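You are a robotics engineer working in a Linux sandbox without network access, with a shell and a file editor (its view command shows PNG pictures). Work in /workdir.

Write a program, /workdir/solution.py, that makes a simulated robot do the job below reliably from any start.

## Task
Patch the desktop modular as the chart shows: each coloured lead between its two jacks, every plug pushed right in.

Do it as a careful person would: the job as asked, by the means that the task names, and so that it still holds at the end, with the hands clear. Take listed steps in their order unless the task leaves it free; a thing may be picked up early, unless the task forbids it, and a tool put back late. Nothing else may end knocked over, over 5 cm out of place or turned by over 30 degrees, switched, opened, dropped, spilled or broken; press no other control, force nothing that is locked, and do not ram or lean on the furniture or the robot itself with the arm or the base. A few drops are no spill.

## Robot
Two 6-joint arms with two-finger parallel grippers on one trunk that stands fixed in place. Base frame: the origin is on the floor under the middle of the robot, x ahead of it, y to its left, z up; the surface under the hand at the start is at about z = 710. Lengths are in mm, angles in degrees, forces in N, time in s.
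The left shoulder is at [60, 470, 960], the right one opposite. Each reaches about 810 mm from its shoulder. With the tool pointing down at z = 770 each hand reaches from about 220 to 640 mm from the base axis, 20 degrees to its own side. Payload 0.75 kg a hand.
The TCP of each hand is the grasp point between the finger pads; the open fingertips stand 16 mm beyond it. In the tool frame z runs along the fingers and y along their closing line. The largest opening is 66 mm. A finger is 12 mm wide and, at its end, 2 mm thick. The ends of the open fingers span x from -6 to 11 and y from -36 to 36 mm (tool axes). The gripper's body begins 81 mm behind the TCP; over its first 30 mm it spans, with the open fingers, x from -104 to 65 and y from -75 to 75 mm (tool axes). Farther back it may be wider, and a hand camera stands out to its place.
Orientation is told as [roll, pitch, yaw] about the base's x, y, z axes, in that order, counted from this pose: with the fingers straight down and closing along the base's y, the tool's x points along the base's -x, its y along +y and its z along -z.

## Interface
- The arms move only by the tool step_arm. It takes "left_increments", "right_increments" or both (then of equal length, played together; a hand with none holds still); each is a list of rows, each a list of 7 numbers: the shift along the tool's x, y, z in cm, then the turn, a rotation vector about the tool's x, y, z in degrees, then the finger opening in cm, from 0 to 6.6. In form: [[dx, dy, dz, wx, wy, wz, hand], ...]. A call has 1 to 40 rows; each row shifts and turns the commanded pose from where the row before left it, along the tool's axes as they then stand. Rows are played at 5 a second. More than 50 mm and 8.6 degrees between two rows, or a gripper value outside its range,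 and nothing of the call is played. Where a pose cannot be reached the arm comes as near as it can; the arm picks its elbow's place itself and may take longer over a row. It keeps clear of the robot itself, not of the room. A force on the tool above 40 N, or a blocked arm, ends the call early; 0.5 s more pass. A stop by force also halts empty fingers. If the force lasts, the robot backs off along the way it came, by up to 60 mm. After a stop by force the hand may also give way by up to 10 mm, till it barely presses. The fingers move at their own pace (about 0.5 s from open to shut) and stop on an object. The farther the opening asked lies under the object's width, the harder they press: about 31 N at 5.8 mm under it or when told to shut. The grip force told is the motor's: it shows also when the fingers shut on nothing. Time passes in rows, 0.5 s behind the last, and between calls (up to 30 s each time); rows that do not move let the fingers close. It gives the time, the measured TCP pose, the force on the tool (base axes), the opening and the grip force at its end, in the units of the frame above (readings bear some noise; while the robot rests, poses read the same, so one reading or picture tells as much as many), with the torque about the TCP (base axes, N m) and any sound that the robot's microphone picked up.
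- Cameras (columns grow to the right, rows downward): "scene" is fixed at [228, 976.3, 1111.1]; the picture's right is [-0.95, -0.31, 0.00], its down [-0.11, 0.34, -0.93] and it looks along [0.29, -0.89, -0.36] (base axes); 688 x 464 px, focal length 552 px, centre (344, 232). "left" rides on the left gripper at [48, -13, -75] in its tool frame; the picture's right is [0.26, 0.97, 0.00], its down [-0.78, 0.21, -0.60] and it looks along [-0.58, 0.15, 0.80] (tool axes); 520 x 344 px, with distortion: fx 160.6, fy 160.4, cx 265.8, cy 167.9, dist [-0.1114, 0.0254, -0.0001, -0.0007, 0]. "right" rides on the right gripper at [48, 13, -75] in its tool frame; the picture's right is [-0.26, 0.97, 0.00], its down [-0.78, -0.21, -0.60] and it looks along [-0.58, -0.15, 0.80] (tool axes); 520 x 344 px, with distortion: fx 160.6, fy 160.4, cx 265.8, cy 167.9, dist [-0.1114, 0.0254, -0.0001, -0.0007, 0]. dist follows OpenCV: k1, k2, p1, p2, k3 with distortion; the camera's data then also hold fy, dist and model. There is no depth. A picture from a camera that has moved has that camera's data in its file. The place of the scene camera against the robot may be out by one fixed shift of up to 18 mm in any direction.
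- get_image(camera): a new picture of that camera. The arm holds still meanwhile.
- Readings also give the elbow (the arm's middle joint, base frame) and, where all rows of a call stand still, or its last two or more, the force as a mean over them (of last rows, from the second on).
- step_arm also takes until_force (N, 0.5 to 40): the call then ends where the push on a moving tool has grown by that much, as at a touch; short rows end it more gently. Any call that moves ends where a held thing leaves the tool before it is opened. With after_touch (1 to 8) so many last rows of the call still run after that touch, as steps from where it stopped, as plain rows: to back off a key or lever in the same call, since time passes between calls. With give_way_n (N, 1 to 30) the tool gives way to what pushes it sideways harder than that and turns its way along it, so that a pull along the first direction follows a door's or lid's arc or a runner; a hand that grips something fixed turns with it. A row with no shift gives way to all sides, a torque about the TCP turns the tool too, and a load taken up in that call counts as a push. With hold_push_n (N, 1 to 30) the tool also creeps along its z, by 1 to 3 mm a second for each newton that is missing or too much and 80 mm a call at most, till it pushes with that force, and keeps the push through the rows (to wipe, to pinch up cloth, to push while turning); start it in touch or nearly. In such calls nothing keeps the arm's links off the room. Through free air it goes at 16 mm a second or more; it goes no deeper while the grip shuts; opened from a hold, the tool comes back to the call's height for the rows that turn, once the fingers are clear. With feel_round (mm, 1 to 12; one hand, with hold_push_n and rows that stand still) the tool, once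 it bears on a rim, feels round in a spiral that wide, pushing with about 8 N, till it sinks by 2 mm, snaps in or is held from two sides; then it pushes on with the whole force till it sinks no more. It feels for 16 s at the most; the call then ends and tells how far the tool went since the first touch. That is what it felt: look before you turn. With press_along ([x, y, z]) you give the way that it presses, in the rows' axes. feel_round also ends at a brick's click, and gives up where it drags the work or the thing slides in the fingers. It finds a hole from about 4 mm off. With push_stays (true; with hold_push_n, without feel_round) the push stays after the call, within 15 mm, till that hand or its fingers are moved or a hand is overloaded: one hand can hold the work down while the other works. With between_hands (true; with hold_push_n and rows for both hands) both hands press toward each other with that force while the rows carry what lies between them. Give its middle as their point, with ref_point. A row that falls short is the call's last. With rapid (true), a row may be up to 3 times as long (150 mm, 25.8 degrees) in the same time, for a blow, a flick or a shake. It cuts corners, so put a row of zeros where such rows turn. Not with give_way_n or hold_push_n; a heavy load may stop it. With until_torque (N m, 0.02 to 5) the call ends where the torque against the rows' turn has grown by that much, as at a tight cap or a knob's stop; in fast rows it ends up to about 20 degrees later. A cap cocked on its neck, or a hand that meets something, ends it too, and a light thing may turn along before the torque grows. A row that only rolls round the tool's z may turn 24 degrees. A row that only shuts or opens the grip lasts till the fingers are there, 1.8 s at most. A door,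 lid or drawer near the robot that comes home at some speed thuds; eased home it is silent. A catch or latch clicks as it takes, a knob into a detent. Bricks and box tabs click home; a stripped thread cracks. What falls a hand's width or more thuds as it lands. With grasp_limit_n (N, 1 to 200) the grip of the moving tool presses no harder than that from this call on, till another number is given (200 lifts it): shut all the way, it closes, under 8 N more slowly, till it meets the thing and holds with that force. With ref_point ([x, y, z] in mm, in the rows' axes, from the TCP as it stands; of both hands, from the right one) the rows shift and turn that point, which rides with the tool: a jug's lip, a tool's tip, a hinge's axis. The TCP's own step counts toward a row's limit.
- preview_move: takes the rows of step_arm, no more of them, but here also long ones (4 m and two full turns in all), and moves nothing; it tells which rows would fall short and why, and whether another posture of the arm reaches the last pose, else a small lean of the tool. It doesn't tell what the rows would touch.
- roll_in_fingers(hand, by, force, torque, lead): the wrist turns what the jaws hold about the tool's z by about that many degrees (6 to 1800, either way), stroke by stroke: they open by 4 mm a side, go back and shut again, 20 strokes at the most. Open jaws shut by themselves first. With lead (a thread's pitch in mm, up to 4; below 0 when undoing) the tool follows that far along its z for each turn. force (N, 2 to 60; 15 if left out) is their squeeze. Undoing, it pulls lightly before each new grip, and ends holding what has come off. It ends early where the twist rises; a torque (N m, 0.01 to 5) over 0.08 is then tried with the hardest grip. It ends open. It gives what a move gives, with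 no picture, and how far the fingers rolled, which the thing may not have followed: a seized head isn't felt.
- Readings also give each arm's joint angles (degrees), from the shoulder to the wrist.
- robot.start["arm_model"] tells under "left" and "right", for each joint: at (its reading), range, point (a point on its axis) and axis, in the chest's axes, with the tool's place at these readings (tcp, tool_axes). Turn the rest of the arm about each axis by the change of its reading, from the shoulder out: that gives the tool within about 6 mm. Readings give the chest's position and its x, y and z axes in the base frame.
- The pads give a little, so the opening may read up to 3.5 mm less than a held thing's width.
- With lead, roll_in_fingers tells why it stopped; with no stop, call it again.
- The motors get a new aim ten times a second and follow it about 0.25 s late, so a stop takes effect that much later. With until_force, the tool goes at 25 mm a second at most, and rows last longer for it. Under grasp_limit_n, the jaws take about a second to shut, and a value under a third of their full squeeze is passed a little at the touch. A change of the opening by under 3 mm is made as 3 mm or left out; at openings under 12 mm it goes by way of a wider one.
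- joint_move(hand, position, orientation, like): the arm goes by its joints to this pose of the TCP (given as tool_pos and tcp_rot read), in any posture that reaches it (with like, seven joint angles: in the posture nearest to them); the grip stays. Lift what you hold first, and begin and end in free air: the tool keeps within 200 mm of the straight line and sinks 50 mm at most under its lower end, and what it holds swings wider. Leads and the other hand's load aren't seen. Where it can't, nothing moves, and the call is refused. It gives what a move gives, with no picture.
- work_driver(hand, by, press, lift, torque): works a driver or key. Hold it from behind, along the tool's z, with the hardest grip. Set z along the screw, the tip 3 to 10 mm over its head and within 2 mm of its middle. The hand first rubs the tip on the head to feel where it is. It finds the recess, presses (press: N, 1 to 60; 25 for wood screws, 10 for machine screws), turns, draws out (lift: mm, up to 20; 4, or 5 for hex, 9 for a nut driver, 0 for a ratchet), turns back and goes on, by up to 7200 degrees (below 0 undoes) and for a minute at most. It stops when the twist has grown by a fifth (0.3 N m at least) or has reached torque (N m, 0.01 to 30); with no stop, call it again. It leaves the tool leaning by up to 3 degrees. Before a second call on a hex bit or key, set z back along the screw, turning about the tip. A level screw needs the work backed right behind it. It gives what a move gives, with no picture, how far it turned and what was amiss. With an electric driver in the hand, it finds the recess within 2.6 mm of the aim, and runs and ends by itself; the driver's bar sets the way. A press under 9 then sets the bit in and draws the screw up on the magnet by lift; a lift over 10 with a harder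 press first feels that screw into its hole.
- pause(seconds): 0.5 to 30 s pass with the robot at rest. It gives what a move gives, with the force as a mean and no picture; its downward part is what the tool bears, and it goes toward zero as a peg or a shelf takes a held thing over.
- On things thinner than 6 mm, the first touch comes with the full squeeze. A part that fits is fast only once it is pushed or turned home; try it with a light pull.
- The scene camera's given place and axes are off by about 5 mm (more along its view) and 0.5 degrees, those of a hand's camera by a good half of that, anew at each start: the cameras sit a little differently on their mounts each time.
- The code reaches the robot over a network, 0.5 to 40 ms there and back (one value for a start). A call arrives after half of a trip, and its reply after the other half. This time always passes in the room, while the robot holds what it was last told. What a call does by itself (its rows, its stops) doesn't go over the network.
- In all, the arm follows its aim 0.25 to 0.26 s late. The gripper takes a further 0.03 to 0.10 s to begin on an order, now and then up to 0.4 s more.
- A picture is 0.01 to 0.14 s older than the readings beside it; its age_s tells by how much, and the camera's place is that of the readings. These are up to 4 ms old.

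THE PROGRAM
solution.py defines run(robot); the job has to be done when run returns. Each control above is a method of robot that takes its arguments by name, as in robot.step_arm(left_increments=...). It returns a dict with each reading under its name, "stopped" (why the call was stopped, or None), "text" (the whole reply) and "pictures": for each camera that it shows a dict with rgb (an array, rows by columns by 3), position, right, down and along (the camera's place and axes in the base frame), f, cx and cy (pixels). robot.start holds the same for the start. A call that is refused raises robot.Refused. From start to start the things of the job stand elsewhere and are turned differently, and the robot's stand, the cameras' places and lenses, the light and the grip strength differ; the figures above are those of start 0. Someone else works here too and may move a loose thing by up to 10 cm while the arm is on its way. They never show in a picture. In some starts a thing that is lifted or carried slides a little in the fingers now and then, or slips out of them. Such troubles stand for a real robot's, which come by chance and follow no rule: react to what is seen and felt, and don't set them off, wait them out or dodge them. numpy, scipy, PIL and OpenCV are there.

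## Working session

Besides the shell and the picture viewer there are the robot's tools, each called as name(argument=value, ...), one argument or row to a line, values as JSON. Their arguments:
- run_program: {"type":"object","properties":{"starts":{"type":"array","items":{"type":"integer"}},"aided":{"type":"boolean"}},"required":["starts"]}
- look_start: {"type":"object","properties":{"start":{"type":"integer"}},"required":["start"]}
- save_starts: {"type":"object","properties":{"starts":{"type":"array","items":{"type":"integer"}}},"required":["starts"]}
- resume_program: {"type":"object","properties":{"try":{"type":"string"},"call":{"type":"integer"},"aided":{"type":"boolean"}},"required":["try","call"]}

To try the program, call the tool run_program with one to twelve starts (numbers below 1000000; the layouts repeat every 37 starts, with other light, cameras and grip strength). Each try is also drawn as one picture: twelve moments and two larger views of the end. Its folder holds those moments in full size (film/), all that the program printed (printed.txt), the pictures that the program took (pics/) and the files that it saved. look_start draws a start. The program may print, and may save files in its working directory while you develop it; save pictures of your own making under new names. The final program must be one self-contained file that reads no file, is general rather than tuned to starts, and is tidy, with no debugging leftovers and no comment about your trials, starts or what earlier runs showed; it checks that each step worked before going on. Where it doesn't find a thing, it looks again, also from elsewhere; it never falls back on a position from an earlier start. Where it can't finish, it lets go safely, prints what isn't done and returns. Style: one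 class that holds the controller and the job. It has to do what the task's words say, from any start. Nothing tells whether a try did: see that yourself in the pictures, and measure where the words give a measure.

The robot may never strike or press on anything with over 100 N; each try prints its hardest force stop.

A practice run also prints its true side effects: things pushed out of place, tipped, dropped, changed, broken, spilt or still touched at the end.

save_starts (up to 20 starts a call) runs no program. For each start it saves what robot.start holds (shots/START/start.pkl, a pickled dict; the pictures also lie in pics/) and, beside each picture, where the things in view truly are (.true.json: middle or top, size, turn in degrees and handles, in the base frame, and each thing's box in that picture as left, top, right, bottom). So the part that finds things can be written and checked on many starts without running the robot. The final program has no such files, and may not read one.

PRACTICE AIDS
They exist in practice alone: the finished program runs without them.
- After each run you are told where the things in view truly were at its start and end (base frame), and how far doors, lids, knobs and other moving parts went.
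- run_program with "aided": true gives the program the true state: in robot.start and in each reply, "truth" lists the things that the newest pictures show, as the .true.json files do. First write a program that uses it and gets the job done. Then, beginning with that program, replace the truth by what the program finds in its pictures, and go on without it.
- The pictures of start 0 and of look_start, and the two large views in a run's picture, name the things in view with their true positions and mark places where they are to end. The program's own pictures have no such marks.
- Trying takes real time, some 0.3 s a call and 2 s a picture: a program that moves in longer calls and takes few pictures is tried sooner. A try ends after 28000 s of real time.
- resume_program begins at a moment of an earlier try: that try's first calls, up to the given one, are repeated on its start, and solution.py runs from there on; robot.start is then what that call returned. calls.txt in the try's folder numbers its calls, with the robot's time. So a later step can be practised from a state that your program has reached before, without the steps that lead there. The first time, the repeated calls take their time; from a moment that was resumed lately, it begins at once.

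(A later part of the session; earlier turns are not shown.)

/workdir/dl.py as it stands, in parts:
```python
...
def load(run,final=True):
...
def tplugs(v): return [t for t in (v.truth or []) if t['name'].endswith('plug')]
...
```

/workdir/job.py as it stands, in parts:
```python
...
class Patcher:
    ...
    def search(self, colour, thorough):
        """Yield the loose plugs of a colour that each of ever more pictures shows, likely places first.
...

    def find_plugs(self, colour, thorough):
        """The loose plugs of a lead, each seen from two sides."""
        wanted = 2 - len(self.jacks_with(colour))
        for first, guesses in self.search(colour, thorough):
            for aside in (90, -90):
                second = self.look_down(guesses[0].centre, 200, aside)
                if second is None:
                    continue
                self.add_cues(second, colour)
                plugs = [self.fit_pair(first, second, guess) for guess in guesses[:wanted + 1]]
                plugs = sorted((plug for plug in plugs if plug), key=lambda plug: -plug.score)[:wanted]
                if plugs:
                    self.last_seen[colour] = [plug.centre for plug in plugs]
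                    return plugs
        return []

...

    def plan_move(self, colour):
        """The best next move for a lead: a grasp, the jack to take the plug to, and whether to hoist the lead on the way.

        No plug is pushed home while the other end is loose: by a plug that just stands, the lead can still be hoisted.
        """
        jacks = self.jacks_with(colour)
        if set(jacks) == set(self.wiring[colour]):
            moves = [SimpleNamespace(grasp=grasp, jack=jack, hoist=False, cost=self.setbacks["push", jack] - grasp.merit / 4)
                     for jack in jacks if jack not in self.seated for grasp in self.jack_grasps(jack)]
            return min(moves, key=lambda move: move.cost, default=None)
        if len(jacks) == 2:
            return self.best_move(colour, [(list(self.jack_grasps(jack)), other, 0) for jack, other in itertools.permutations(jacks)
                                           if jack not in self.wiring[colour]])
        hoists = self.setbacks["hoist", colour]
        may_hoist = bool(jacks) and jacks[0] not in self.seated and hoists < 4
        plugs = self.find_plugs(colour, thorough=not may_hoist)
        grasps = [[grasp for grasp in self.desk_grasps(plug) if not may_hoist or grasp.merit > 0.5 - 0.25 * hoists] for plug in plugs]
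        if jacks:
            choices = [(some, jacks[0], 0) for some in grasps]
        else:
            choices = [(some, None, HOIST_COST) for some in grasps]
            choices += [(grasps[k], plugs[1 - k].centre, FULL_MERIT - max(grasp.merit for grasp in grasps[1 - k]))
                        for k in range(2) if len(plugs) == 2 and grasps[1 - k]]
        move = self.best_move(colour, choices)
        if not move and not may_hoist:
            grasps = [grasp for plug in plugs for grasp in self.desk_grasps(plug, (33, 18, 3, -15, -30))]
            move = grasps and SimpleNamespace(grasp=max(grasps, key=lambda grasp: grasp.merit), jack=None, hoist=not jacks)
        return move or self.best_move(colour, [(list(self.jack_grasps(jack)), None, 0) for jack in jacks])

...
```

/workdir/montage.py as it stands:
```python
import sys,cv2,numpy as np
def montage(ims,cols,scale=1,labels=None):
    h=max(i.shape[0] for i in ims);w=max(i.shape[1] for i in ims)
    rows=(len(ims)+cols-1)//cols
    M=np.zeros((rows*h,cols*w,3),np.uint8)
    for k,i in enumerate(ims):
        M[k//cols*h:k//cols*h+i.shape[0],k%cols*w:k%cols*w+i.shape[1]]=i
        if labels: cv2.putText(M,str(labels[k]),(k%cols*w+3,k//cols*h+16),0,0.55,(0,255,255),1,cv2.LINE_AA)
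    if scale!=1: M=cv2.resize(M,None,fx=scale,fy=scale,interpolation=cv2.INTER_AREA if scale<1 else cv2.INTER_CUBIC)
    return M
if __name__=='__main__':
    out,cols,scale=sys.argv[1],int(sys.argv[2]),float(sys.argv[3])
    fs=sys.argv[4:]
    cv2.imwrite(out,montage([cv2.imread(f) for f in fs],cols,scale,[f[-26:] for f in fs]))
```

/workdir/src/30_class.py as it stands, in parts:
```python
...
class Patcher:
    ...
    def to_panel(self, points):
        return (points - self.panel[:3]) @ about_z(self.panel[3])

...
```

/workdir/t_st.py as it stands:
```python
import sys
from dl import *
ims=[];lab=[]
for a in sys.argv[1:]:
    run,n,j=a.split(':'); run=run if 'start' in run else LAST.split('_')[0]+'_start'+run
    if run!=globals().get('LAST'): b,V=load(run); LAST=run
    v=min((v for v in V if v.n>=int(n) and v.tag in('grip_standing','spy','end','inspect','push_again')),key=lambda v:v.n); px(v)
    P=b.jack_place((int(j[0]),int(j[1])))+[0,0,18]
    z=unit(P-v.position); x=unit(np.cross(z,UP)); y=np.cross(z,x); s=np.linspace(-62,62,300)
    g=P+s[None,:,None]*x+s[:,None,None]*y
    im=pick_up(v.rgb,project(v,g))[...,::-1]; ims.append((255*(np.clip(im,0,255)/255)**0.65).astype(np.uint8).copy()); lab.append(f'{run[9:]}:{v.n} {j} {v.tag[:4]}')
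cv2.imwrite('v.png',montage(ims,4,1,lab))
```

View /workdir/v.png

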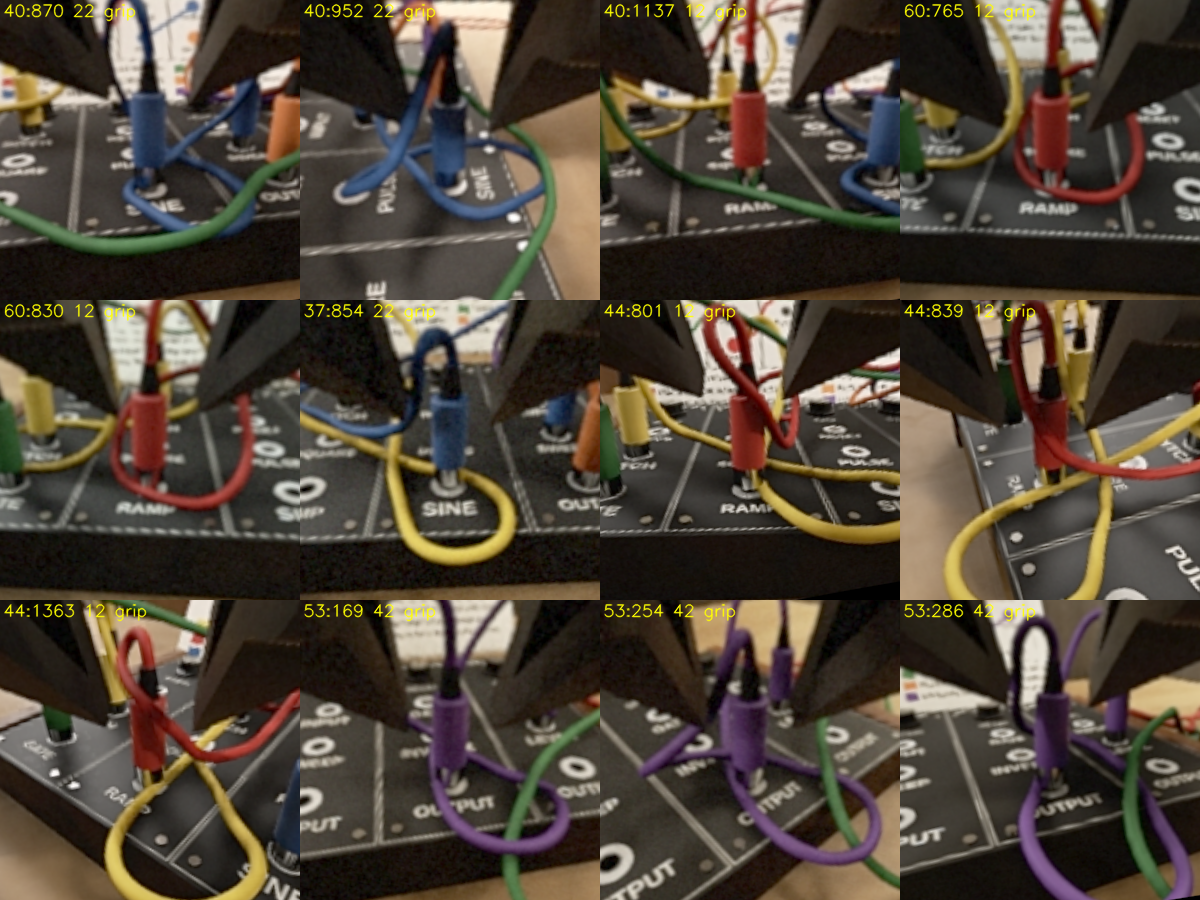

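```bash
cd /workdir
grep -h "slide 37" runs/032_start*/log.txt | sed -E 's/\([^)]*\)//g' | grep -v "SNAP" | cut -c1-170 | awk 'NR%2' | head -22; echo; grep -h "slide 37" runs/032_start*/log.txt | sed -E 's/\([^)]*\)//g' | grep "~.*SNAP" | cut -c1-170 | head -30
```

```text
823  slide 37 15:1 18:4 20:5 23:7 25:5 26:7 27~13 27:12 28~17 28~20 29~22
1201  slide 37 15:1 18:1 21:3 24:4 28:4 30:3 30:3 30~7 31~10 33~12 ASTRAY
916  slide 37 17:1 17:3 19~9 20:8 24~13
622  slide 37 11:1
881  slide 37 27:1 27:6 28~9 28:10 29~16 29~19 29~22 29~26
1127  slide 37 15:1 17:2 17:5 24~11 26:6 27:8 28~13 28:14 28~21
442  slide 37 15:1 15:5 15~8 19~11 19:10 19~15 27~18 29:14 29:17
791  slide 37 16:1 16:6 18~8 18:9 22~15 25:14 25:16 26~22
850  slide 37 27:1 27:7 27~11 28~15 29~18 29:22
908  slide 37 25:1 25:7 25~9 25~12 26~15 26~18 27~21 27~24 30~28 29:28
1197  slide 37 13:1 15:6 19:6 19:7 21~11 21:12 26~16 27:17
1382  slide 37 27:1 27:7 27~10 27~14 27~16 27~19 28~21 28~25 29~28
1438  slide 37 25:1 25:7 25~9 25~13 25~17 26~20 27~23 27~27
1525  slide 37 28:1 27:5 28~7 29~10 29~12 30~15 31~17 32~20 32~22 34~25 35:23
133  slide 37 13:1 15:6 16:5 17:9 19~13 20:12 20~18 20~20
699  slide 37 12:1 16:7 18:4 19:5 21~11 22:9 25~14 26:13 27:17
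180  slide 37 26:1 27~7 28~11 29~15 29~18 29~22 29~26
272  slide 37 26:1 26:6 27~8 27~11 27~15 28~18 28~21 28~23 30~27 30:27
1273  slide 37 11:1 11:6 13~9 15:10 16:12 16:14 18~19 18:21
730  slide 37 16:1 16:6 19~10 19:9 24~14 26:14 26:17
820  slide 37 21:1 21:6 23~9 24:11 27~16 28:15 28:18 29~24 30~27
1277  slide 37 16:1 16:4 16:6 18~9 18:9 19~12 20~14 24~17 24:14 26~19

143  slide 37 16:1 18:4 19:7 20~11 20~13 20~16 25~18 28:17 30:16 SNAP
160  slide 37 16:1 19~7 19:7 26~13 30:8 SNAP
287  slide 37 17:1 17:6 19~9 19:8 20~14 23~16 26:13 27:15 30~20 SNAP
305  slide 37 18:1 19:7 21~9 21:8 26~15 30:12 32:10 SNAP
658  slide 37 15:1 16:3 17:7 20~9 23:9 29:12 SNAP
685  slide 37 13:1 14:6 19~8 20:6 21:9 22~14 22:15 29~21 32:16 SNAP
847  slide 37 18:1 21~8 21:7 22~11 22~15 27~18 29:15 32:19 SNAP
1450  slide 37 16:1 17:6 19~8 20:7 23~11 24:10 27:12 30:13 SNAP
1468  slide 37 18:1 20~8 20:7 27~14 30:7 SNAP
336  slide 37 17:1 19:4 19:6 20~13 25:14 30:12 SNAP
361  slide 37 19:1 20:6 21~8 21~11 24~13 28:11 30:9 SNAP
484  slide 37 15:1 16:2 18:5 19~8 19:8 20~11 25~14 27:11 29:12 SNAP
505  slide 37 16:1 18:4 19:6 27~12 30:5 SNAP
634  slide 37 16:1 18:2 19:3 23~8 28:7 30:7 SNAP
657  slide 37 16:1 18:3 18:3 20~9 20:7 20~12 22~14 28:13 31:11 SNAP
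892  slide 37 19:1 19:5 20~7 21~10 21:10 27~15 31:12 SNAP
938  slide 37 24:1 24:6 24~8 27~11 29:9 29:11 31~16 SNAP
1073  slide 37 18:1 19:5 20~8 20:8 24~12 28:11 30:10 SNAP
1132  slide 37 23:1 23~7 24~10 27~13 31:10 34:10 SNAP
1275  slide 37 18:1 19:6 19:6 26~10 28:7 30:10 SNAP
1293  slide 37 18:1 20~8 20:7 27~12 29:9 30:11 SNAP
144  slide 37 16:1 17:3 18:5 19~8 20~11 24~13 28:11 30:9 SNAP
164  slide 37 18:1 19:3 20:6 24~11 26:7 29:8 31:10 SNAP
254  slide 37 17:1 18:1 21:3 22:4 25~9 27:6 30:8 SNAP
427  slide 37 14:1 17:6 20:5 22:6 24:7 24:9 25~14 30~16 34:15 SNAP
445  slide 37 14:1 17:6 19:5 19:5 25~10 29:6 SNAP
602  slide 37 13:1 14:6 16:6 18:7 19:10 19:14 23~20 26:19 30:22 SNAP
653  slide 37 16:1 16:6 21~9 24:7 26:8 28:9 SNAP
859  slide 37 15:1 15:6 22~10 22:5 25~11 26:10 29~15 SNAP
960  slide 37 28:1 29:6 32~9 SNAP
```

```bash
cd /workdir; cat > t_land.py <<'EOF'
from dl import *
import re
for run in sys.argv[1:]:
    b,V=load(run); L=open(run+'/log.txt').read().split('\n'); c=None
    for i,l in enumerate(L):
        m=re.match(r'(\d+) ==== (\w+)',l)
        if m: c=m[2]
        m=re.match(r'(\d+)  hoist \((\[.*?\])\) ->',l)
        if not m: continue
        n=int(m[1]); P=np.array([float(x) for x in m[2][1:-1].split()]); S=np.array([1,np.sign(P[1]-b.panel[1])])
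        def seen(vs):
            for v in vs:
                for t in tplugs(v):
                    if t['name'].startswith(c) and t['centre'][2]<745: return f"{((np.array(t['centre'][:2])-P[:2])*S).round().astype(int).tolist()} y{S[1]*((t['yaw']+180)%180-90):.0f}"
            return '-'
        nxt=next((k for k in L[i:] if 'plan_move' in k),''); n2=int(nxt.split()[0]) if nxt else 1e9
        d=next((re.search(r'deliver +-> (.*)',k)[1] for k in L[i:] if 'deliver' in k),'')
        print(run[14:],n,c[:3],b.to_panel(P)[:2].round(),'after',seen([v for v in V if n-1<=v.n<=n]),'|',d,seen([v for v in V if n<v.n<=n2 and v.tag=='find_plugs'][::-1]),'REHOIST' if 'HOIST' in nxt else re.sub(r'.*tilt (\d+).* m (\S+)\) to.*',r't\1 m\2',nxt))
EOF
python3 t_land.py runs/032_start{37,39,40,42,44,50,53,60}
```

```text
37 86 pur [ 120. -340.] after [9, -10] y-5 | (5, 1) [-1, 10] y47 t40 m1.3
37 218 yel [100. 340.] after [-8, 5] y-9 | (0, 1) [-25, -4] y55 t33 m0.9
37 336 ora [100. 340.] after [-59, -1] y7 | (0, 0) [-81, -51] y81 REHOIST
37 380 ora [100. 340.] after [-82, 5] y1 | (0, 0) [-86, -49] y83 REHOIST
37 429 ora [100. 340.] after [-61, -17] y3 | (0, 0) [-66, -49] y81 REHOIST
37 472 ora [100. 340.] after [-66, -18] y5 | (0, 0) [-63, -40] y86 REHOIST
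37 516 ora [100. 340.] after [74, 45] y-6 | (0, 0) [-10, 2] y49 t33 m0.9
37 718 blu [100. 340.] after [-30, -7] y2 | (0, 0) [136, -68] y2 t45 m1.1
37 1252 red [ 120. -340.] after - | (5, 2) - t33 m0.5
37 1317 red [100. 340.] after - | (0, 0) - t33 m0.9
37 1522 gre [ 120. -340.] after [-46, -15] y-9 | (5, 2) [-48, -34] y40 t33 m0.9
37 1745 gre [100. 340.] after [-34, 87] y-88 | (0, 2) - 
39 84 pur [ 120. -340.] after [-17, -20] y-7 | (5, 1) [-27, -60] y16 t33 m0.8
39 139 pur [ 120. -340.] after - | (5, 1) [-18, -35] y-77 REHOIST
39 217 pur [ 120. -340.] after [61, 75] y-14 | (5, 1) [51, 60] y40 t45 m1.4
39 394 gre [  60. -340.] after [-21, 9] y2 | (5, 2) [-19, -5] y19 t45 m1.4
39 537 ora [100. 340.] after [-9, -22] y-8 | (0, 0) [-42, -30] y-22 t33 m0.9
39 693 red [  60. -340.] after - | (5, 2) [-144, -80] y70 REHOIST
39 742 red [  60. -340.] after - | (5, 2) [-42, -95] y-52 REHOIST
39 789 red [  60. -340.] after - | (5, 2) [-32, -32] y43 t33 m0.8
39 969 blu [100. 340.] after [-41, -22] y-6 | (0, 0) [-45, -35] y70 t33 m0.9
39 1165 yel [100. 340.] after [-36, 19] y-17 | (0, 1) [117, 44] y74 REHOIST
39 1220 yel [100. 340.] after [87, 33] y-3 | (0, 1) [68, -3] y45 t33 m1.2
40 79 yel [ 60. 340.] after [-15, -12] y-2 | (0, 1) [-38, -13] y32 t45 m1.4
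40 195 pur [ 180. -355.] after [-13, 13] y-13 | (5, 1) [-46, 5] y41 t40 m1.2
40 306 ora [ 60. 340.] after [-34, 11] y-17 | (0, 2) [-61, -16] y61 t33 m0.9
40 476 gre [  20. -340.] after [-52, -22] y-5 | (5, 2) [-49, -34] y-28 t45 m1.0
40 688 blu [ 60. 340.] after [-13, -8] y-5 | (0, 0) - REHOIST
40 734 blu [ 60. 340.] after [43, -38] y4 | (0, 0) [75, -38] y17 t40 m1.3
40 993 red [  20. -340.] after - | (5, 2) - t33 m1.0
42 75 yel [ 20. 340.] after [-7, -11] y-5 | (0, 1) [6, -15] y45 t40 m1.3
42 213 pur [  20. -340.] after [-10, -4] y-29 | (5, 1) [-4, -17] y53 t33 m0.9
42 319 gre [  20. -340.] after [-28, 13] y-14 | (5, 2) [64, 20] y35 t45 m1.4
42 504 ora [ 20. 340.] after [-27, 9] y-19 | (0, 0) [248, 8] y48 REHOIST
42 551 ora [ 20. 340.] after [69, 23] y5 | (0, 0) [97, 21] y47 t40 m1.3
42 762 ora [  20. -340.] after [-4, 26] y-71 | (5, 0) [24, -109] y53 t33 m0.5
42 894 red [  20. -340.] after - | (5, 2) - t45 m1.4
42 1100 blu [ 20. 340.] after - | (0, 0) [253, -80] y14 REHOIST
42 1156 blu [ 20. 340.] after [50, 12] y4 | (0, 0) [83, -3] y50 t33 m0.8
42 1478 blu [  20. -340.] after [34, -33] y78 | (5, 2) [54, -24] y-27 t45 m1.3
44 82 pur [  60. -340.] after - | (5, 1) [-4, 6] y56 t33 m1.2
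44 193 yel [ 20. 340.] after [14, -52] y-12 | (0, 1) [16, -58] y16 t45 m1.4
44 306 gre [  60. -340.] after [-11, -7] y-25 | (5, 2) [-25, -23] y50 t33 m0.9
44 455 ora [ 20. 340.] after [-39, -21] y-4 | (0, 0) [-39, -32] y33 t40 m1.3
44 645 red [  60. -340.] after - | (5, 2) - t33 m1.2
44 969 blu [ 20. 340.] after [-31, 44] y-6 | (0, 0) [160, 45] y79 REHOIST
44 1063 blu [ 20. 340.] after [14, -21] y5 | (0, 0) [153, 53] y78 REHOIST
44 1106 blu [ 20. 340.] after [35, -56] y1 | (0, 0) [25, -59] y19 t33 m1.1
50 77 pur [ 100. -340.] after [-40, 42] y-11 | (5, 1) [-70, 16] y52 t33 m1.0
50 202 yel [ 60. 340.] after [1, -17] y-4 | (0, 1) [-6, -7] y32 t45 m1.4
50 306 ora [140. 340.] after [-26, 7] y-17 | (0, 0) [-71, -43] y79 REHOIST
50 576 gre [ 100. -340.] after [-29, 21] y-15 | (5, 2) [-64, -2] y48 t33 m0.9
50 786 blu [140. 340.] after [-42, -27] y-6 | (0, 0) [-40, -43] y64 REHOIST
50 842 blu [140. 340.] after [59, -45] y-12 | (0, 0) [23, -64] y35 t33 m0.8
50 1060 red [ 100. -340.] after - | (5, 2) - t33 m0.9
50 1356 red [140. 340.] after - | (0, 0) - t40 m1.3
50 1609 red [140. 340.] after - | (0, 0) - REHOIST
50 1740 red [140. 340.] after - | (0, 0) - 
53 74 pur [  80. -340.] after [14, -104] y-41 | (5, 1) [20, -96] y8 t40 m0.7
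53 368 yel [ 20. 340.] after [-6, -17] y-11 | (0, 1) [-22, -39] y51 t40 m1.3
53 481 gre [  80. -340.] after [-52, -70] y-37 | (5, 0) [-72, -46] y55 t45 m0.9
53 684 ora [ 80. 340.] after [-9, 5] y-16 | (0, 0) [-22, -8] y65 t33 m0.8
53 905 ora [  80. -340.] after - | (5, 0) [16, 6] y43 t45 m1.2
53 1158 red [ 100. -340.] after - | (5, 2) - t33 m0.9
53 1353 blu [ 80. 340.] after [-4, -18] y-9 | (0, 0) [-26, -34] y12 REHOIST
53 1414 blu [ 80. 340.] after [44, -16] y-15 | (0, 0) [36, -31] y53 t25 m0.8
60 73 pur [  40. -340.] after [21, -27] y16 | (5, 1) [21, -27] y16 t45 m1.4
60 305 yel [100. 340.] after [-52, -42] y-12 | (0, 1) [-48, -56] y31 t33 m1.2
60 451 gre [ 100. -340.] after [-50, -29] y-4 | (5, 0) [-50, -40] y40 t33 m0.9
60 593 red [ 100. -340.] after - | (5, 0) - REHOIST
60 642 red [ 100. -340.] after - | (5, 0) - t33 m0.8
60 907 ora [100. 340.] after [-25, 7] y-19 | (0, 0) [-45, -32] y73 REHOIST
60 954 ora [ 100. -340.] after [-8, -11] y-36 | (5, 0) [11, -23] y50 t33 m0.6
60 1062 blu [120. 340.] after [-42, -13] y-3 | (0, 0) [110, -188] y-44 t40 m0.9
```

```bash
cd /workdir && ls && wc -l src/*.py && cat src/60_job.py
```

```text
a.txt
b.txt
base.py
cal_006_start10.pkl
cal_006_start47.pkl
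cam.py
common.py
dev10.py
dev_all.py
dev_cfg.py
dev_h1.py
dev_hoist.py
dev_many.py
dev_push.py
dev_state.py
dev_survey.py
dev_wrap.py
dev_x.py
dl.py
e10.py
ed.py
exp1.py
exp2.py
exp3.py
exp4.py
exp5.py
exp6.py
hole.pkl
job.py
kin.py
kin_.py
lg.py
lg.sh
lg2.sh
lg3.py
mk.sh
mkres.py
montage.py
pics
pnp.pkl
rings.py
runs
shots
solution.py
src
src_ctx3
src_ctx4
src_ctx5
src_ctx6
src_ctx7
src_ctx9
start0
t_a.py
t_cab.py
t_cal.py
t_cal2.py
t_cal3.py
t_calls.py
t_ch.py
t_chart.py
t_col.py
t_cross.py
t_cue.py
t_det.py
t_dim.py
t_fric.py
t_fric2.py
t_fric3.py
t_fric4.py
t_fric5.py
t_fric6.py
t_h2.py
t_hold.py
t_hold2.py
t_hole.py
t_hov.py
t_hov2.py
t_k.py
t_k2.py
t_k3.py
t_k4.py
t_lag.py
t_land.py
t_lev.py
t_many.py
t_map.py
t_model.py
t_or.py
t_plan.py
t_pnp.py
t_pnp2.py
t_push.py
t_recal.py
t_reg.py
t_reg2.py
t_rep.py
t_roll.py
t_st.py
t_stiff.py
t_tau.py
t_time.py
t_tr.py
t_v.py
t_w.py
t_worst.py
v
v.png
   313 src/10_head.py
   178 src/20_vision.py
   564 src/30_class.py
   201 src/40_plugs.py
   251 src/50_plan.py
   499 src/60_job.py
  2006 total

    # ---- Handling plugs

    def travel_to_any(self, hand, postures):
        self.park(OTHER[hand])
        now = self.joints(hand)
        return any(self.travel(hand, posture) for posture in sorted(postures, key=lambda q: np.abs(q - now).sum()))

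    def has_barrel(self, hand):
        return 10.5 < self.opening(hand) < 15.5

    def close_on(self, hand, centre, axis, fussy):
        """Shut the fingers on a plug and note how it lies in them; gives the width of what they met.

        They open again if that isn't a barrel or, when fussy, if they seem to pinch a cable with it.
        """
        self.set_grip(hand, 0.0, rest=4)
        width = self.opening(hand)
        if 11.2 < width < 13.0 or self.has_barrel(hand) and not fussy:
            tcp, axes = self.pose(hand)
            self.held[hand] = hold_at((centre - tcp) @ axes, axis @ axes)
        else:
            self.let_go(hand)
        return width

    def let_go(self, hand):
        self.set_grip(hand, PLUG_OPENING, rest=3)
        self.held[hand] = None
        self.snagged.discard(hand)

    def view_in_colour(self, hand, colour):
        view = self.picture(hand)
        self.add_cues(view, colour)
        return view

    def measure_hold(self, hand, colour):
        self.held[hand] = self.fit_hold(self.view_in_colour(hand, colour), self.held[hand])
        return self.held[hand]

    def inspect_hold(self, hand, colour):
        """Take the held plug to where it is seen well, if its lead allows, and measure anew how it lies in the fingers."""
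        for postures in itertools.islice(self.showing_postures(hand, colour), 3):
            if self.has_barrel(hand) and self.travel_to_any(hand, postures):
                self.measure_hold(hand, colour)
                break

    def holds_well(self, hand):
        return self.has_barrel(hand) and is_firm(self.held[hand])

    def take_loose(self, grasp, colour):
        """Pick a plug off the desk or the panel."""
        hand, plug, tilt = grasp.hand, grasp.plug, grasp.hold.values[0]
        self.grip[hand] = PLUG_OPENING
        if not self.travel_to_any(hand, grasp.postures):
            return False
        plug = self.fit_lying([self.view_in_colour(hand, colour)], plug.values, (5, 5, 0, 4, 0))
        if plug.score < 0.8 or length(plug.centre - grasp.plug.centre) > 14:
            return False
        hold, axes, positions = self.desk_way(plug, tilt, *grasp.lean)
        aim = positions[-1] + axes @ hold.pad
        if self.guide(hand, hold.pad, aim + 18 * UP, self.wrist_for(hand, hold.pad, aim, axes), 2.0):
            if (self.guide(hand, hold.pad, aim + 8 * UP, tolerance=2.0)
                    and self.lower(hand, hold.pad, aim, (-1, 2, 4), 2.2) > -6):
                if grasp.lean[0]:
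                    self.set_grip(hand, 17.0)
                    self.lower(hand, hold.pad, self.point_of(hand, hold.pad), (5,), 0)
                self.close_on(hand, plug.centre, plug.axis, fussy=self.misses_at(plug) < 2)
        self.shift(hand, 60 * UP, stride=12, rest=2)
        if not (self.held[hand] and self.has_barrel(hand)):
            return False
        hold = self.measure_hold(hand, colour)
        if not (is_firm(hold) and hold.metal > 0.55 and abs(hold.values[0] - tilt) < 6):
            self.inspect_hold(hand, colour)
        return self.has_barrel(hand) and self.held[hand].paint > 0.2

    def arrive_at(self, hand, jack, step):
        """Come before a jack by a step that ends in a picture. Gives that picture and the jack's mouth, or twice None.

        If the picture doesn't show the jack where it should be, the modular is looked for anew.
        """
        view = step()
        mouth = view and self.sight_jack(view, jack)
        if view and mouth is None:
            self.shift(hand, 55 * UP)
            view = step() if self.refind_panel(hand) else None
            mouth = view and self.sight_jack(view, jack)
        return view, self.jack_place(jack) if view and mouth is None else mouth

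    def face_standing(self, grasp):
        """Bring the open fingers before a plug that stands in a jack. Gives a picture from there, or None."""
        hand, pad, axes = grasp.hand, grasp.hold.pad, grasp.axes
        aim = self.standing_centre(grasp.jack) - GRIP_AT * UP
        before = aim + 22 * UP - 22 * unit(axes[:, 2] * [1, 1, 0])
        self.grip[hand] = PLUG_OPENING
        if not self.travel_to_any(hand, grasp.postures):
            return None
        if self.guide(hand, pad, before, self.wrist_for(hand, pad, aim, axes), 3):
            return self.picture(hand)
        self.shift(hand, 45 * UP)
        return None

    def grip_standing(self, grasp, fussy):
        """Close the fingers on a plug that stands in a jack. Gives the place of the jack's mouth, or None.

        A plug that is repeatedly neither seen nor felt is no longer taken to be there.
        """
        hand, jack, hold = grasp.hand, grasp.jack, grasp.hold
        view, mouth = self.arrive_at(hand, jack, lambda: self.face_standing(grasp))
        if view is None:
            return None
        depth, clearness = self.measure_standing(view, jack, mouth)
        if clearness > 0.5:
            self.depths[jack] = min(depth, HOME)
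            self.seen_home[jack] = (self.seen_home[jack] + (clearness > 0.8)) * (depth > HOME - 1.7)
        centre = mouth + (PLUG_TIP - self.depth_in(jack)) * UP
        aim = centre - GRIP_AT * UP
        outward = unit(-grasp.axes[:, 2] * [1, 1, 0])
        doubt = float(clearness < 0.3)
        if self.guide(hand, hold.pad, aim + 3 * UP + 18 * outward, tolerance=2.5) and self.guide(hand, hold.pad, aim):
            width = self.close_on(hand, centre, -UP, fussy and self.setbacks["pinched", jack] < 2)
            if self.held[hand]:
                self.missed[jack] = 0
                return np.array([*self.point_of(hand, self.held[hand].pad)[:2], mouth[2]])
            self.setbacks["pinched", jack] += width > 11
            self.depths[jack] = min(self.depths[jack] + 9 * (width < 11), HOME)
            doubt = (doubt + 1) * (width < 2)
        self.withdraw(hand)
        self.missed[jack] += doubt
        if self.missed[jack] >= 4:
            self.last_seen[self.standing[jack]] = [self.jack_place(jack)]
            self.forget(jack)
        return None

    def forget(self, jack):
        del self.standing[jack]
        self.seated.discard(jack)
        self.missed[jack] = self.seen_home[jack] = self.setbacks["pinched", jack] = 0

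    def withdraw(self, hand):
        """Let go of a plug in a jack and back away from it."""
        self.relax(hand)
        self.let_go(hand)
        self.shift(hand, -33 * self.pose(hand)[1][:, 2] + 5 * UP, 45 * UP, stride=12)

    def tip_of(self, hand):
        return self.held[hand].centre + PLUG_TIP * self.held[hand].axis

    def heard(self, word):
        return any(word in sound for sound in self.sounds)

    def slide(self, hand, mouth, depth, limit):
        """Move the held plug along its jack to a depth or until it snaps home, with a limited force.

        The pads are kept on the jack's axis, or the plug would cant; where it sticks, it is rocked.
        Gives the depth reached, or minus infinity if the plug turns out not to be in the jack.
        """
        hold, axes, idle = self.held[hand], self.pose(hand)[1], self.lag(hand)
        along = (hold.pad - hold.centre) @ hold.axis
        pad = hold.centre + along * hold.axis
        axes = swing(axes @ (hold.axis * [1, 0, 1]), -UP) @ axes
        level = mouth + (PLUG_TIP - along) * UP
        astray = (self.point_of(hand, pad) - level) * [1, 1, 0]
        sunk = (level - self.point_of(hand, pad))[2]
        way, push, stuck = np.sign(depth - sunk), 0.0, False
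        self.sounds, self.hardest_push = [], 0.0
        for _ in range(20):
            if way * (depth - sunk) < 0 or stuck and push > limit or self.heard("snap"):
                break
            axes = axes @ about_z(turn_vector(axes.T @ self.pose(hand)[1])[2])
            target = level - (sunk + way * (1 if stuck else 3)) * UP + astray * np.clip((13 - sunk) / 6, 0, 1)
            goal = posed(hand, self.joints(hand), target - axes @ pad, axes)
            push = min(push + (2.5 if stuck else 1.0), limit + 2.5)
            self.hardest_push = max(self.hardest_push, push)
            sides = ROCKING if stuck and push > 7 and sunk > 4.5 else []
            if not self.play(hand, [self.pushing_aim(hand, pad, goal, idle, way * push, side) for side in [*sides, 0 * UP]]):
                break
            now = self.point_of(hand, pad)
            stuck, sunk = way * ((level - now)[2] - sunk) < 1.2, (level - now)[2]
            if way > 0 and length((now - target)[:2]) > 5 and not self.heard("snap"):
                return -np.inf
            missing = (goal - self.joints(hand))[1] / -lead_per_newton(hand, goal, pad)[1, 2]
            push = max(push + way * missing, push if stuck else 0)
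        return sunk

    def is_caught(self, hand):
        """Whether the held plug resists a light push to either side, as it does with its tip in a jack."""
        pad, joints, idle = self.held[hand].pad, self.joints(hand), self.lag(hand)
        side = unit(self.pose(hand)[1][:, 1] * [1, 1, 0])
        give = (tool_point(hand, joints + lead_per_newton(hand, joints, pad) @ side, pad) - self.point_of(hand, pad)) @ side
        push, places = np.clip(11 / give, 1.5, 4), []
        for sense in (1, -1):
            self.play(hand, [self.pushing_aim(hand, pad, joints, idle, 0.0, sense * push * side)])
            places.append(self.point_of(hand, pad))
        self.play(hand, [self.pushing_aim(hand, pad, joints, idle, 0.0)])
        self.wiggle = (places[0] - places[1]) @ side, 2 * push * give
        return (places[0] - places[1]) @ side < 3 + push * give

    def take_standing(self, grasp):
        """Draw a plug out of the jack in which it stands."""
        hand, jack = grasp.hand, grasp.jack
        mouth = self.grip_standing(grasp, fussy=True)
        if mouth is None:
            return False
        depth = self.slide(hand, mouth, 4, 28)
        if depth > 4:
            self.seated.discard(jack)
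            self.depths[jack] = (self.depths[jack] + depth) / 2
            self.withdraw(hand)
            return False
        self.forget(jack)
        self.shift(hand, 55 * UP, stride=10)
        return self.has_barrel(hand)

    def hoist(self, hand, colour):
        """Lift the held plug until its lead hangs free, and set the other end down where it is easy to take."""
        place, now = self.landing_place(hand, colour), self.joints(hand)
        postures = next(filter(None, (inverse(hand, place + [-40, 0, 300], hold_axes(direction(yaw * SIDE[hand], 0.0), UP, 50))
                                      for yaw in (0, -15, 15, -30, 30))), None)
        if postures:
            middle = min(postures, key=lambda q: np.abs(q - now).sum())
            top, *way = [placed(hand, middle, place + offset * [1, SIDE[hand], 1]) for offset in HOIST_WAY]
            if self.travel(hand, top):
                self.play(hand, [self.command[hand]], rest=8)
                self.go(hand, way, stride=15, rest=2)
                self.last_seen[colour], self.failed_picks[colour] = [place], []
                if self.has_barrel(hand) and not is_firm(self.measure_hold(hand, colour)):
                    self.inspect_hold(hand, colour)

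    def hover(self, hand, jack):
        """Hold the plug upright over a jack. Gives a picture from there, or None."""
        approach = self.jack_approach(hand, jack, self.held[hand])
        if not (approach and self.travel_to_any(hand, approach.postures) and self.has_barrel(hand)):
            return None
        self.setbacks[approach.mark] += 0.5
        tip, place = self.tip_of(hand), self.jack_place(jack)
        if self.guide(hand, tip, place + 22 * UP, self.wrist_for(hand, tip, place - 3 * UP, approach.axes), 2.5):
            return self.picture(hand)
        self.shift(hand, 40 * UP)
        return None

    def enter_jack(self, hand, jack):
        """Bring the held plug's tip into a jack. Gives the place of the jack's mouth and the depth, or None."""
        view, mouth = self.arrive_at(hand, jack, lambda: self.hover(hand, jack))
        if view is None:
            return None
        if self.setbacks[hand, jack] >= 2 or self.setbacks["push", jack]:
            self.clear_mouth(hand, mouth, 11 + 3 * min(self.setbacks["push", jack] // 2, 3))
        entry = self.find_hole(hand, mouth)
        if not entry:
            self.shift(hand, 55 * UP, stride=10)
        return entry

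    def clear_mouth(self, hand, mouth, radius):
        """Push any cable away from a jack by circling it with the tip of the held plug, just above the panel."""
        tip, start = self.tip_of(hand), heading(self.pose(hand)[1][:, 2]) + 90
        rim = mouth + 5 * direction(start, 0.0)
        if self.guide(hand, tip, rim + 8 * UP):
            level = np.clip(self.touch(hand, tip, rim)[2] - mouth[2], -2, 1) + 1.5
            self.creep(hand, tip, rim + level * UP)
            for outward in direction(start + np.arange(0, 361, 60), 0.0):
                spots = [mouth + level * UP + share * radius * outward for share in (1, 0.75, 0.5)]
                rooms = [min(self.clearance(hand, placed(hand, self.joints(hand), spot + 10 * UP, tip)), 1) for spot in spots]
                self.creep(hand, tip, spots[int(np.argmax(rooms))], stride=5)
            self.creep(hand, tip, self.point_of(hand, tip) + 10 * UP)

    def touch(self, hand, point, spot):
        """Lower a point of the tool to a spot and press lightly straight down; gives where it gets to."""
        goals = [placed(hand, self.joints(hand), spot - depth * UP, point, 0.05) for depth in (-2, 0, 1.5)]
        self.play(hand, [self.pushing_aim(hand, point, goal, self.lag(hand), push) for goal, push in zip(goals, (0, 0, 2.5))], 1)
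        return self.point_of(hand, point)

    def next_probe(self, hand, mouth, touches):
        """Where the hole most likely catches the held plug's tip, after some touches that missed it.

        The tip's place is least sure along the camera's line of sight; the level of the touches tells of that error.
        """
        def catch(distance):
            return 0.92 * np.exp(-(distance / 1.8) ** 4)

        sight = self.pose(hand)[1] @ (self.tip_of(hand) - camera_place(hand))
        offsets = level_grid((-8, -6), (11.1, 6.1), 0, 0.5).reshape(-1, 3)
        spots = mouth + offsets @ about_z(heading(sight)).T
        ahead = np.clip(-0.5 * (np.median([touch[2] for touch in touches]) - mouth[2]), -1.5, 2.5) if touches else 0.0
        odds = sum(share * np.exp(-0.5 * length((offsets[:, :2] - (middle + ahead, 0)) / spread) ** 2) / np.prod(spread)
                   for share, middle, spread in ((0.7, 0.9, (1.4, 0.9)), (0.3, 2.0, (3.8, 1.7))))
        for touch in touches:
            odds = odds * (1 - catch(length((spots - touch)[:, :2])))
        return spots[np.argmax(catch(length(spots[:, None] - spots)) @ odds)]

    def find_hole(self, hand, mouth):
        """Touch the panel around a jack's mouth until the held plug goes in.

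        Gives the mouth, at the level where the panel was felt, and the plug's depth; or None.
        """
        tip = self.tip_of(hand)
        touches, levels, drift = [], [], np.zeros(3)
        for _ in range(8):
            level = np.median(levels or mouth[2])
            spot = np.array([*(self.next_probe(hand, mouth, touches) - drift)[:2], level])
            if not (self.has_barrel(hand) and self.guide(hand, tip, spot + 4.5 * UP, tolerance=1.3)):
                break
            touch = self.touch(hand, tip, spot)
            if touch[2] < level - (0.9 if levels else 1.6):
                felt = np.array([*mouth[:2], min(level, mouth[2] + 2.5)])
                depth = self.slide(hand, felt, 7, 3)
                if depth > (3.5 if levels else 5.5):
                    depth = self.slide(hand, felt, STANDING, 10)
                    return (felt, depth) if depth > 9 else None
                if depth < -10:
                    break
            touches.append(touch)
            levels.append(np.clip(touch[2], mouth[2] - 6, mouth[2] + 10))
            drift = 0.5 * (drift + (touch - spot) * [1, 1, 0])
            self.creep(hand, tip, np.array([*touch[:2], max(level, touch[2]) + 8]), stride=5)
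        return None

    def push_home(self, hand, jack, mouth):
        """Push the held plug home. Gives the depth that it then has, or None if it isn't in the jack at all.

        It is home when it is heard to snap, or when it has been seen home before each of two pushes.
        """
        self.slide(hand, mouth, HOME + 7, min(20 + 4 * self.setbacks["push", jack], 28))
        self.relax(hand)
        depth = (mouth - self.point_of(hand, self.tip_of(hand)))[2]
        caught = self.heard("snap") or jack in self.seated or self.is_caught(hand)
        if self.heard("snap") or jack in self.seated or caught and self.seen_home[jack] >= 2:
            self.seated.add(jack)
            return HOME
        self.setbacks["push", jack] += 1
        return min(depth, HOME - 3) if caught else None

    def insert(self, hand, jack, colour):
        """Put the held plug into a jack: home if that completes its lead, else so far that it stands."""
        entry = self.enter_jack(hand, jack)
        if entry:
            mouth, depth = entry
            if {jack, *self.jacks_with(colour)} == set(self.wiring[colour]):
                self.spy(hand, jack, mouth)
                depth = self.push_home(hand, jack, mouth)
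            elif not self.is_caught(hand):
                depth = None
            if depth:
                self.standing[jack], self.depths[jack] = colour, depth
                self.withdraw(hand)
                return True
            self.shift(hand, 80 * UP, stride=8)
        self.setbacks[hand, jack] += 1
        return False

    def spy(self, hand, jack, mouth):
        pass

    def deliver(self, hand, colour, jack, source):
        """Put the held plug into a jack or, failing that, into any other. Gives the jack that took it, or None."""
        for attempt in range(4):
            if hand in self.snagged:
                jack = source
            elif attempt > 1:
                jack = next(iter(self.spare_jacks(hand, colour, source)), None)
            if not (jack and self.holds_well(hand)):
                break
            if self.insert(hand, jack, colour):
                return jack
            self.inspect_hold(hand, colour)
        return None

    def lay_down(self, hand, colour):
        """Lay the held plug on the desk where it is easy to take again, or else right below, and open the fingers."""
        hold = self.held[hand]
        for place in itertools.islice(self.resting_places(hand, colour), 4) if self.opening(hand) > 3 else ():
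            if self.travel_to_any(hand, place.postures):
                wrist = self.wrist_for(hand, hold.centre, place.centre, place.axes)
                self.guide(hand, hold.centre, place.centre + 22 * UP, wrist, 3)
                self.lower(hand, hold.centre, place.centre, range(-16, 5, 4), 2.5)
                break
        for _ in range(4 * (self.opening(hand) > 3)):
            room = self.clearance(hand, self.joints(hand))
            if room > 12:
                self.shift(hand, (7 - room) * UP)
        self.last_seen[colour] = [self.point_of(hand, hold.centre)] + self.last_seen.get(colour, [])
        self.let_go(hand)
        self.shift(hand, 60 * UP)

    def push_again(self, grasp):
        """Take hold of a plug that stands in its jack and push it; tell whether it could be gripped."""
        hand, jack = grasp.hand, grasp.jack
        mouth = self.grip_standing(grasp, fussy=False)
        if mouth is not None:
            self.depths[jack] = self.push_home(hand, jack, mouth) or self.depths[jack]
            self.withdraw(hand)
        return mouth is not None

    def move_plug(self, move, colour):
        """Carry out a move, and tell whether it went as planned. A plug that won't go home is now and then put in afresh."""
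        grasp, hand = move.grasp, move.grasp.hand
        afresh = bool(grasp.jack) and grasp.jack == move.jack and not move.hoist
        if afresh and (self.setbacks["push", move.jack] % 3 != 2 or self.seen_home[move.jack]):
            return self.push_again(grasp) and move.jack in self.seated
        self.setbacks["hoist", colour] += bool(grasp.jack) and move.hoist
        taken = self.take_standing(grasp) if grasp.jack else self.take_loose(grasp, colour)
        self.setbacks["push", move.jack] += afresh and not taken
        if grasp.plug and taken:
            self.last_seen[colour] = [place for place in self.last_seen[colour] if length(place - grasp.plug.centre) > 1]
        if taken and move.hoist:
            self.hoist(hand, colour)
        elif taken and grasp.jack and (afresh or self.hardest_push > 10):
            self.inspect_hold(hand, colour)
        jack = taken and move.jack and self.deliver(hand, colour, move.jack, grasp.jack)
        if jack:
            self.last_seen[colour] = [self.dragged(place, jack) for place in self.last_seen.get(colour, [])]
        elif grasp.plug and not taken:
            self.failed_picks[colour].append(grasp.plug.centre)
        if self.held[hand]:
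            self.lay_down(hand, colour)
        return taken and jack == move.jack

    # ---- The job

    def is_patched(self, colour):
        return self.seated.issuperset(self.wiring[colour])

    def patch_lead(self, colour):
        self.in_work = colour
        for _ in range(12):
            move = None if self.is_patched(colour) else self.plan_move(colour)
            if move is None:
                break
            if not self.move_plug(move, colour):
                self.setbacks[move.grasp.mark] += 1
        if len(self.jacks_with(colour)) == 2:
            self.last_seen[colour] = []

    def lead_order(self):
        """The leads that are not patched yet, those next to the modular first."""
        def remoteness(colour):
            return min((abs(self.to_panel(place)[1]) for place in self.last_seen.get(colour, [])), default=np.inf)

        return sorted((colour for colour in self.wiring if not self.is_patched(colour)), key=remoteness)

    def inspect(self):
        """Look over the finished patch, and push again any plug that seems to stand high.

        If a cable was caught or a plug was heard to pop out, that goes for every plug that isn't seen to be home.
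        """
        unseen, high = set(self.seated), set()
        for eye, hand in itertools.product(((-170, 110, 150), (-60, 260, 170), (-170, 20, 170)), HANDS):
            side = np.array([1, SIDE[hand], 1])
            view = unseen and self.look(hand, self.from_panel(side * eye), self.from_panel(side * [0, 90, 0]))
            for jack in list(unseen) if view else ():
                mouth = self.sight_jack(view, jack)
                depth, clearness = (0, 0) if mouth is None else self.measure_standing(view, jack, mouth)
                if clearness > 0.55 and depth > HOME - 2.5:
                    unseen.remove(jack)
                elif clearness > 0.55 and depth < HOME - 4:
                    high.add(jack)
        for jack in unseen if self.disturbed else unseen & high:
            for grasp in sorted(self.jack_grasps(jack), key=lambda grasp: -grasp.merit)[:4]:
                if jack not in self.standing or self.push_again(grasp):
                    break
        self.disturbed = False

    def is_done(self):
        return bool(self.wiring) and all(map(self.is_patched, self.wiring))

    def patch(self):
        for hand in HANDS:
            self.renew_command(hand)
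        for hand in HANDS:
            self.calibrate(hand)
        self.wiring = self.read_chart()
        self.survey()
        for _ in range(5):
            for colour in self.lead_order():
                self.patch_lead(colour)
            if self.is_done():
                self.inspect()
            if self.is_done():
                break

    def finish(self):
        """Let go of anything, take the hands clear and tell what is left to do."""
        for hand in HANDS:
            if self.held[hand]:
                self.lay_down(hand, self.in_work)
            self.park(hand)
        if self.is_done():
            print("All leads are patched.")
        else:
            print("Not patched:", ", ".join(self.lead_order()) or "all leads")


def run(robot):
    patcher = Patcher(robot)
    try:
        patcher.patch()
    except GiveUp as reason:
        print("Stopped because", reason)
    finally:
        patcher.finish()
```

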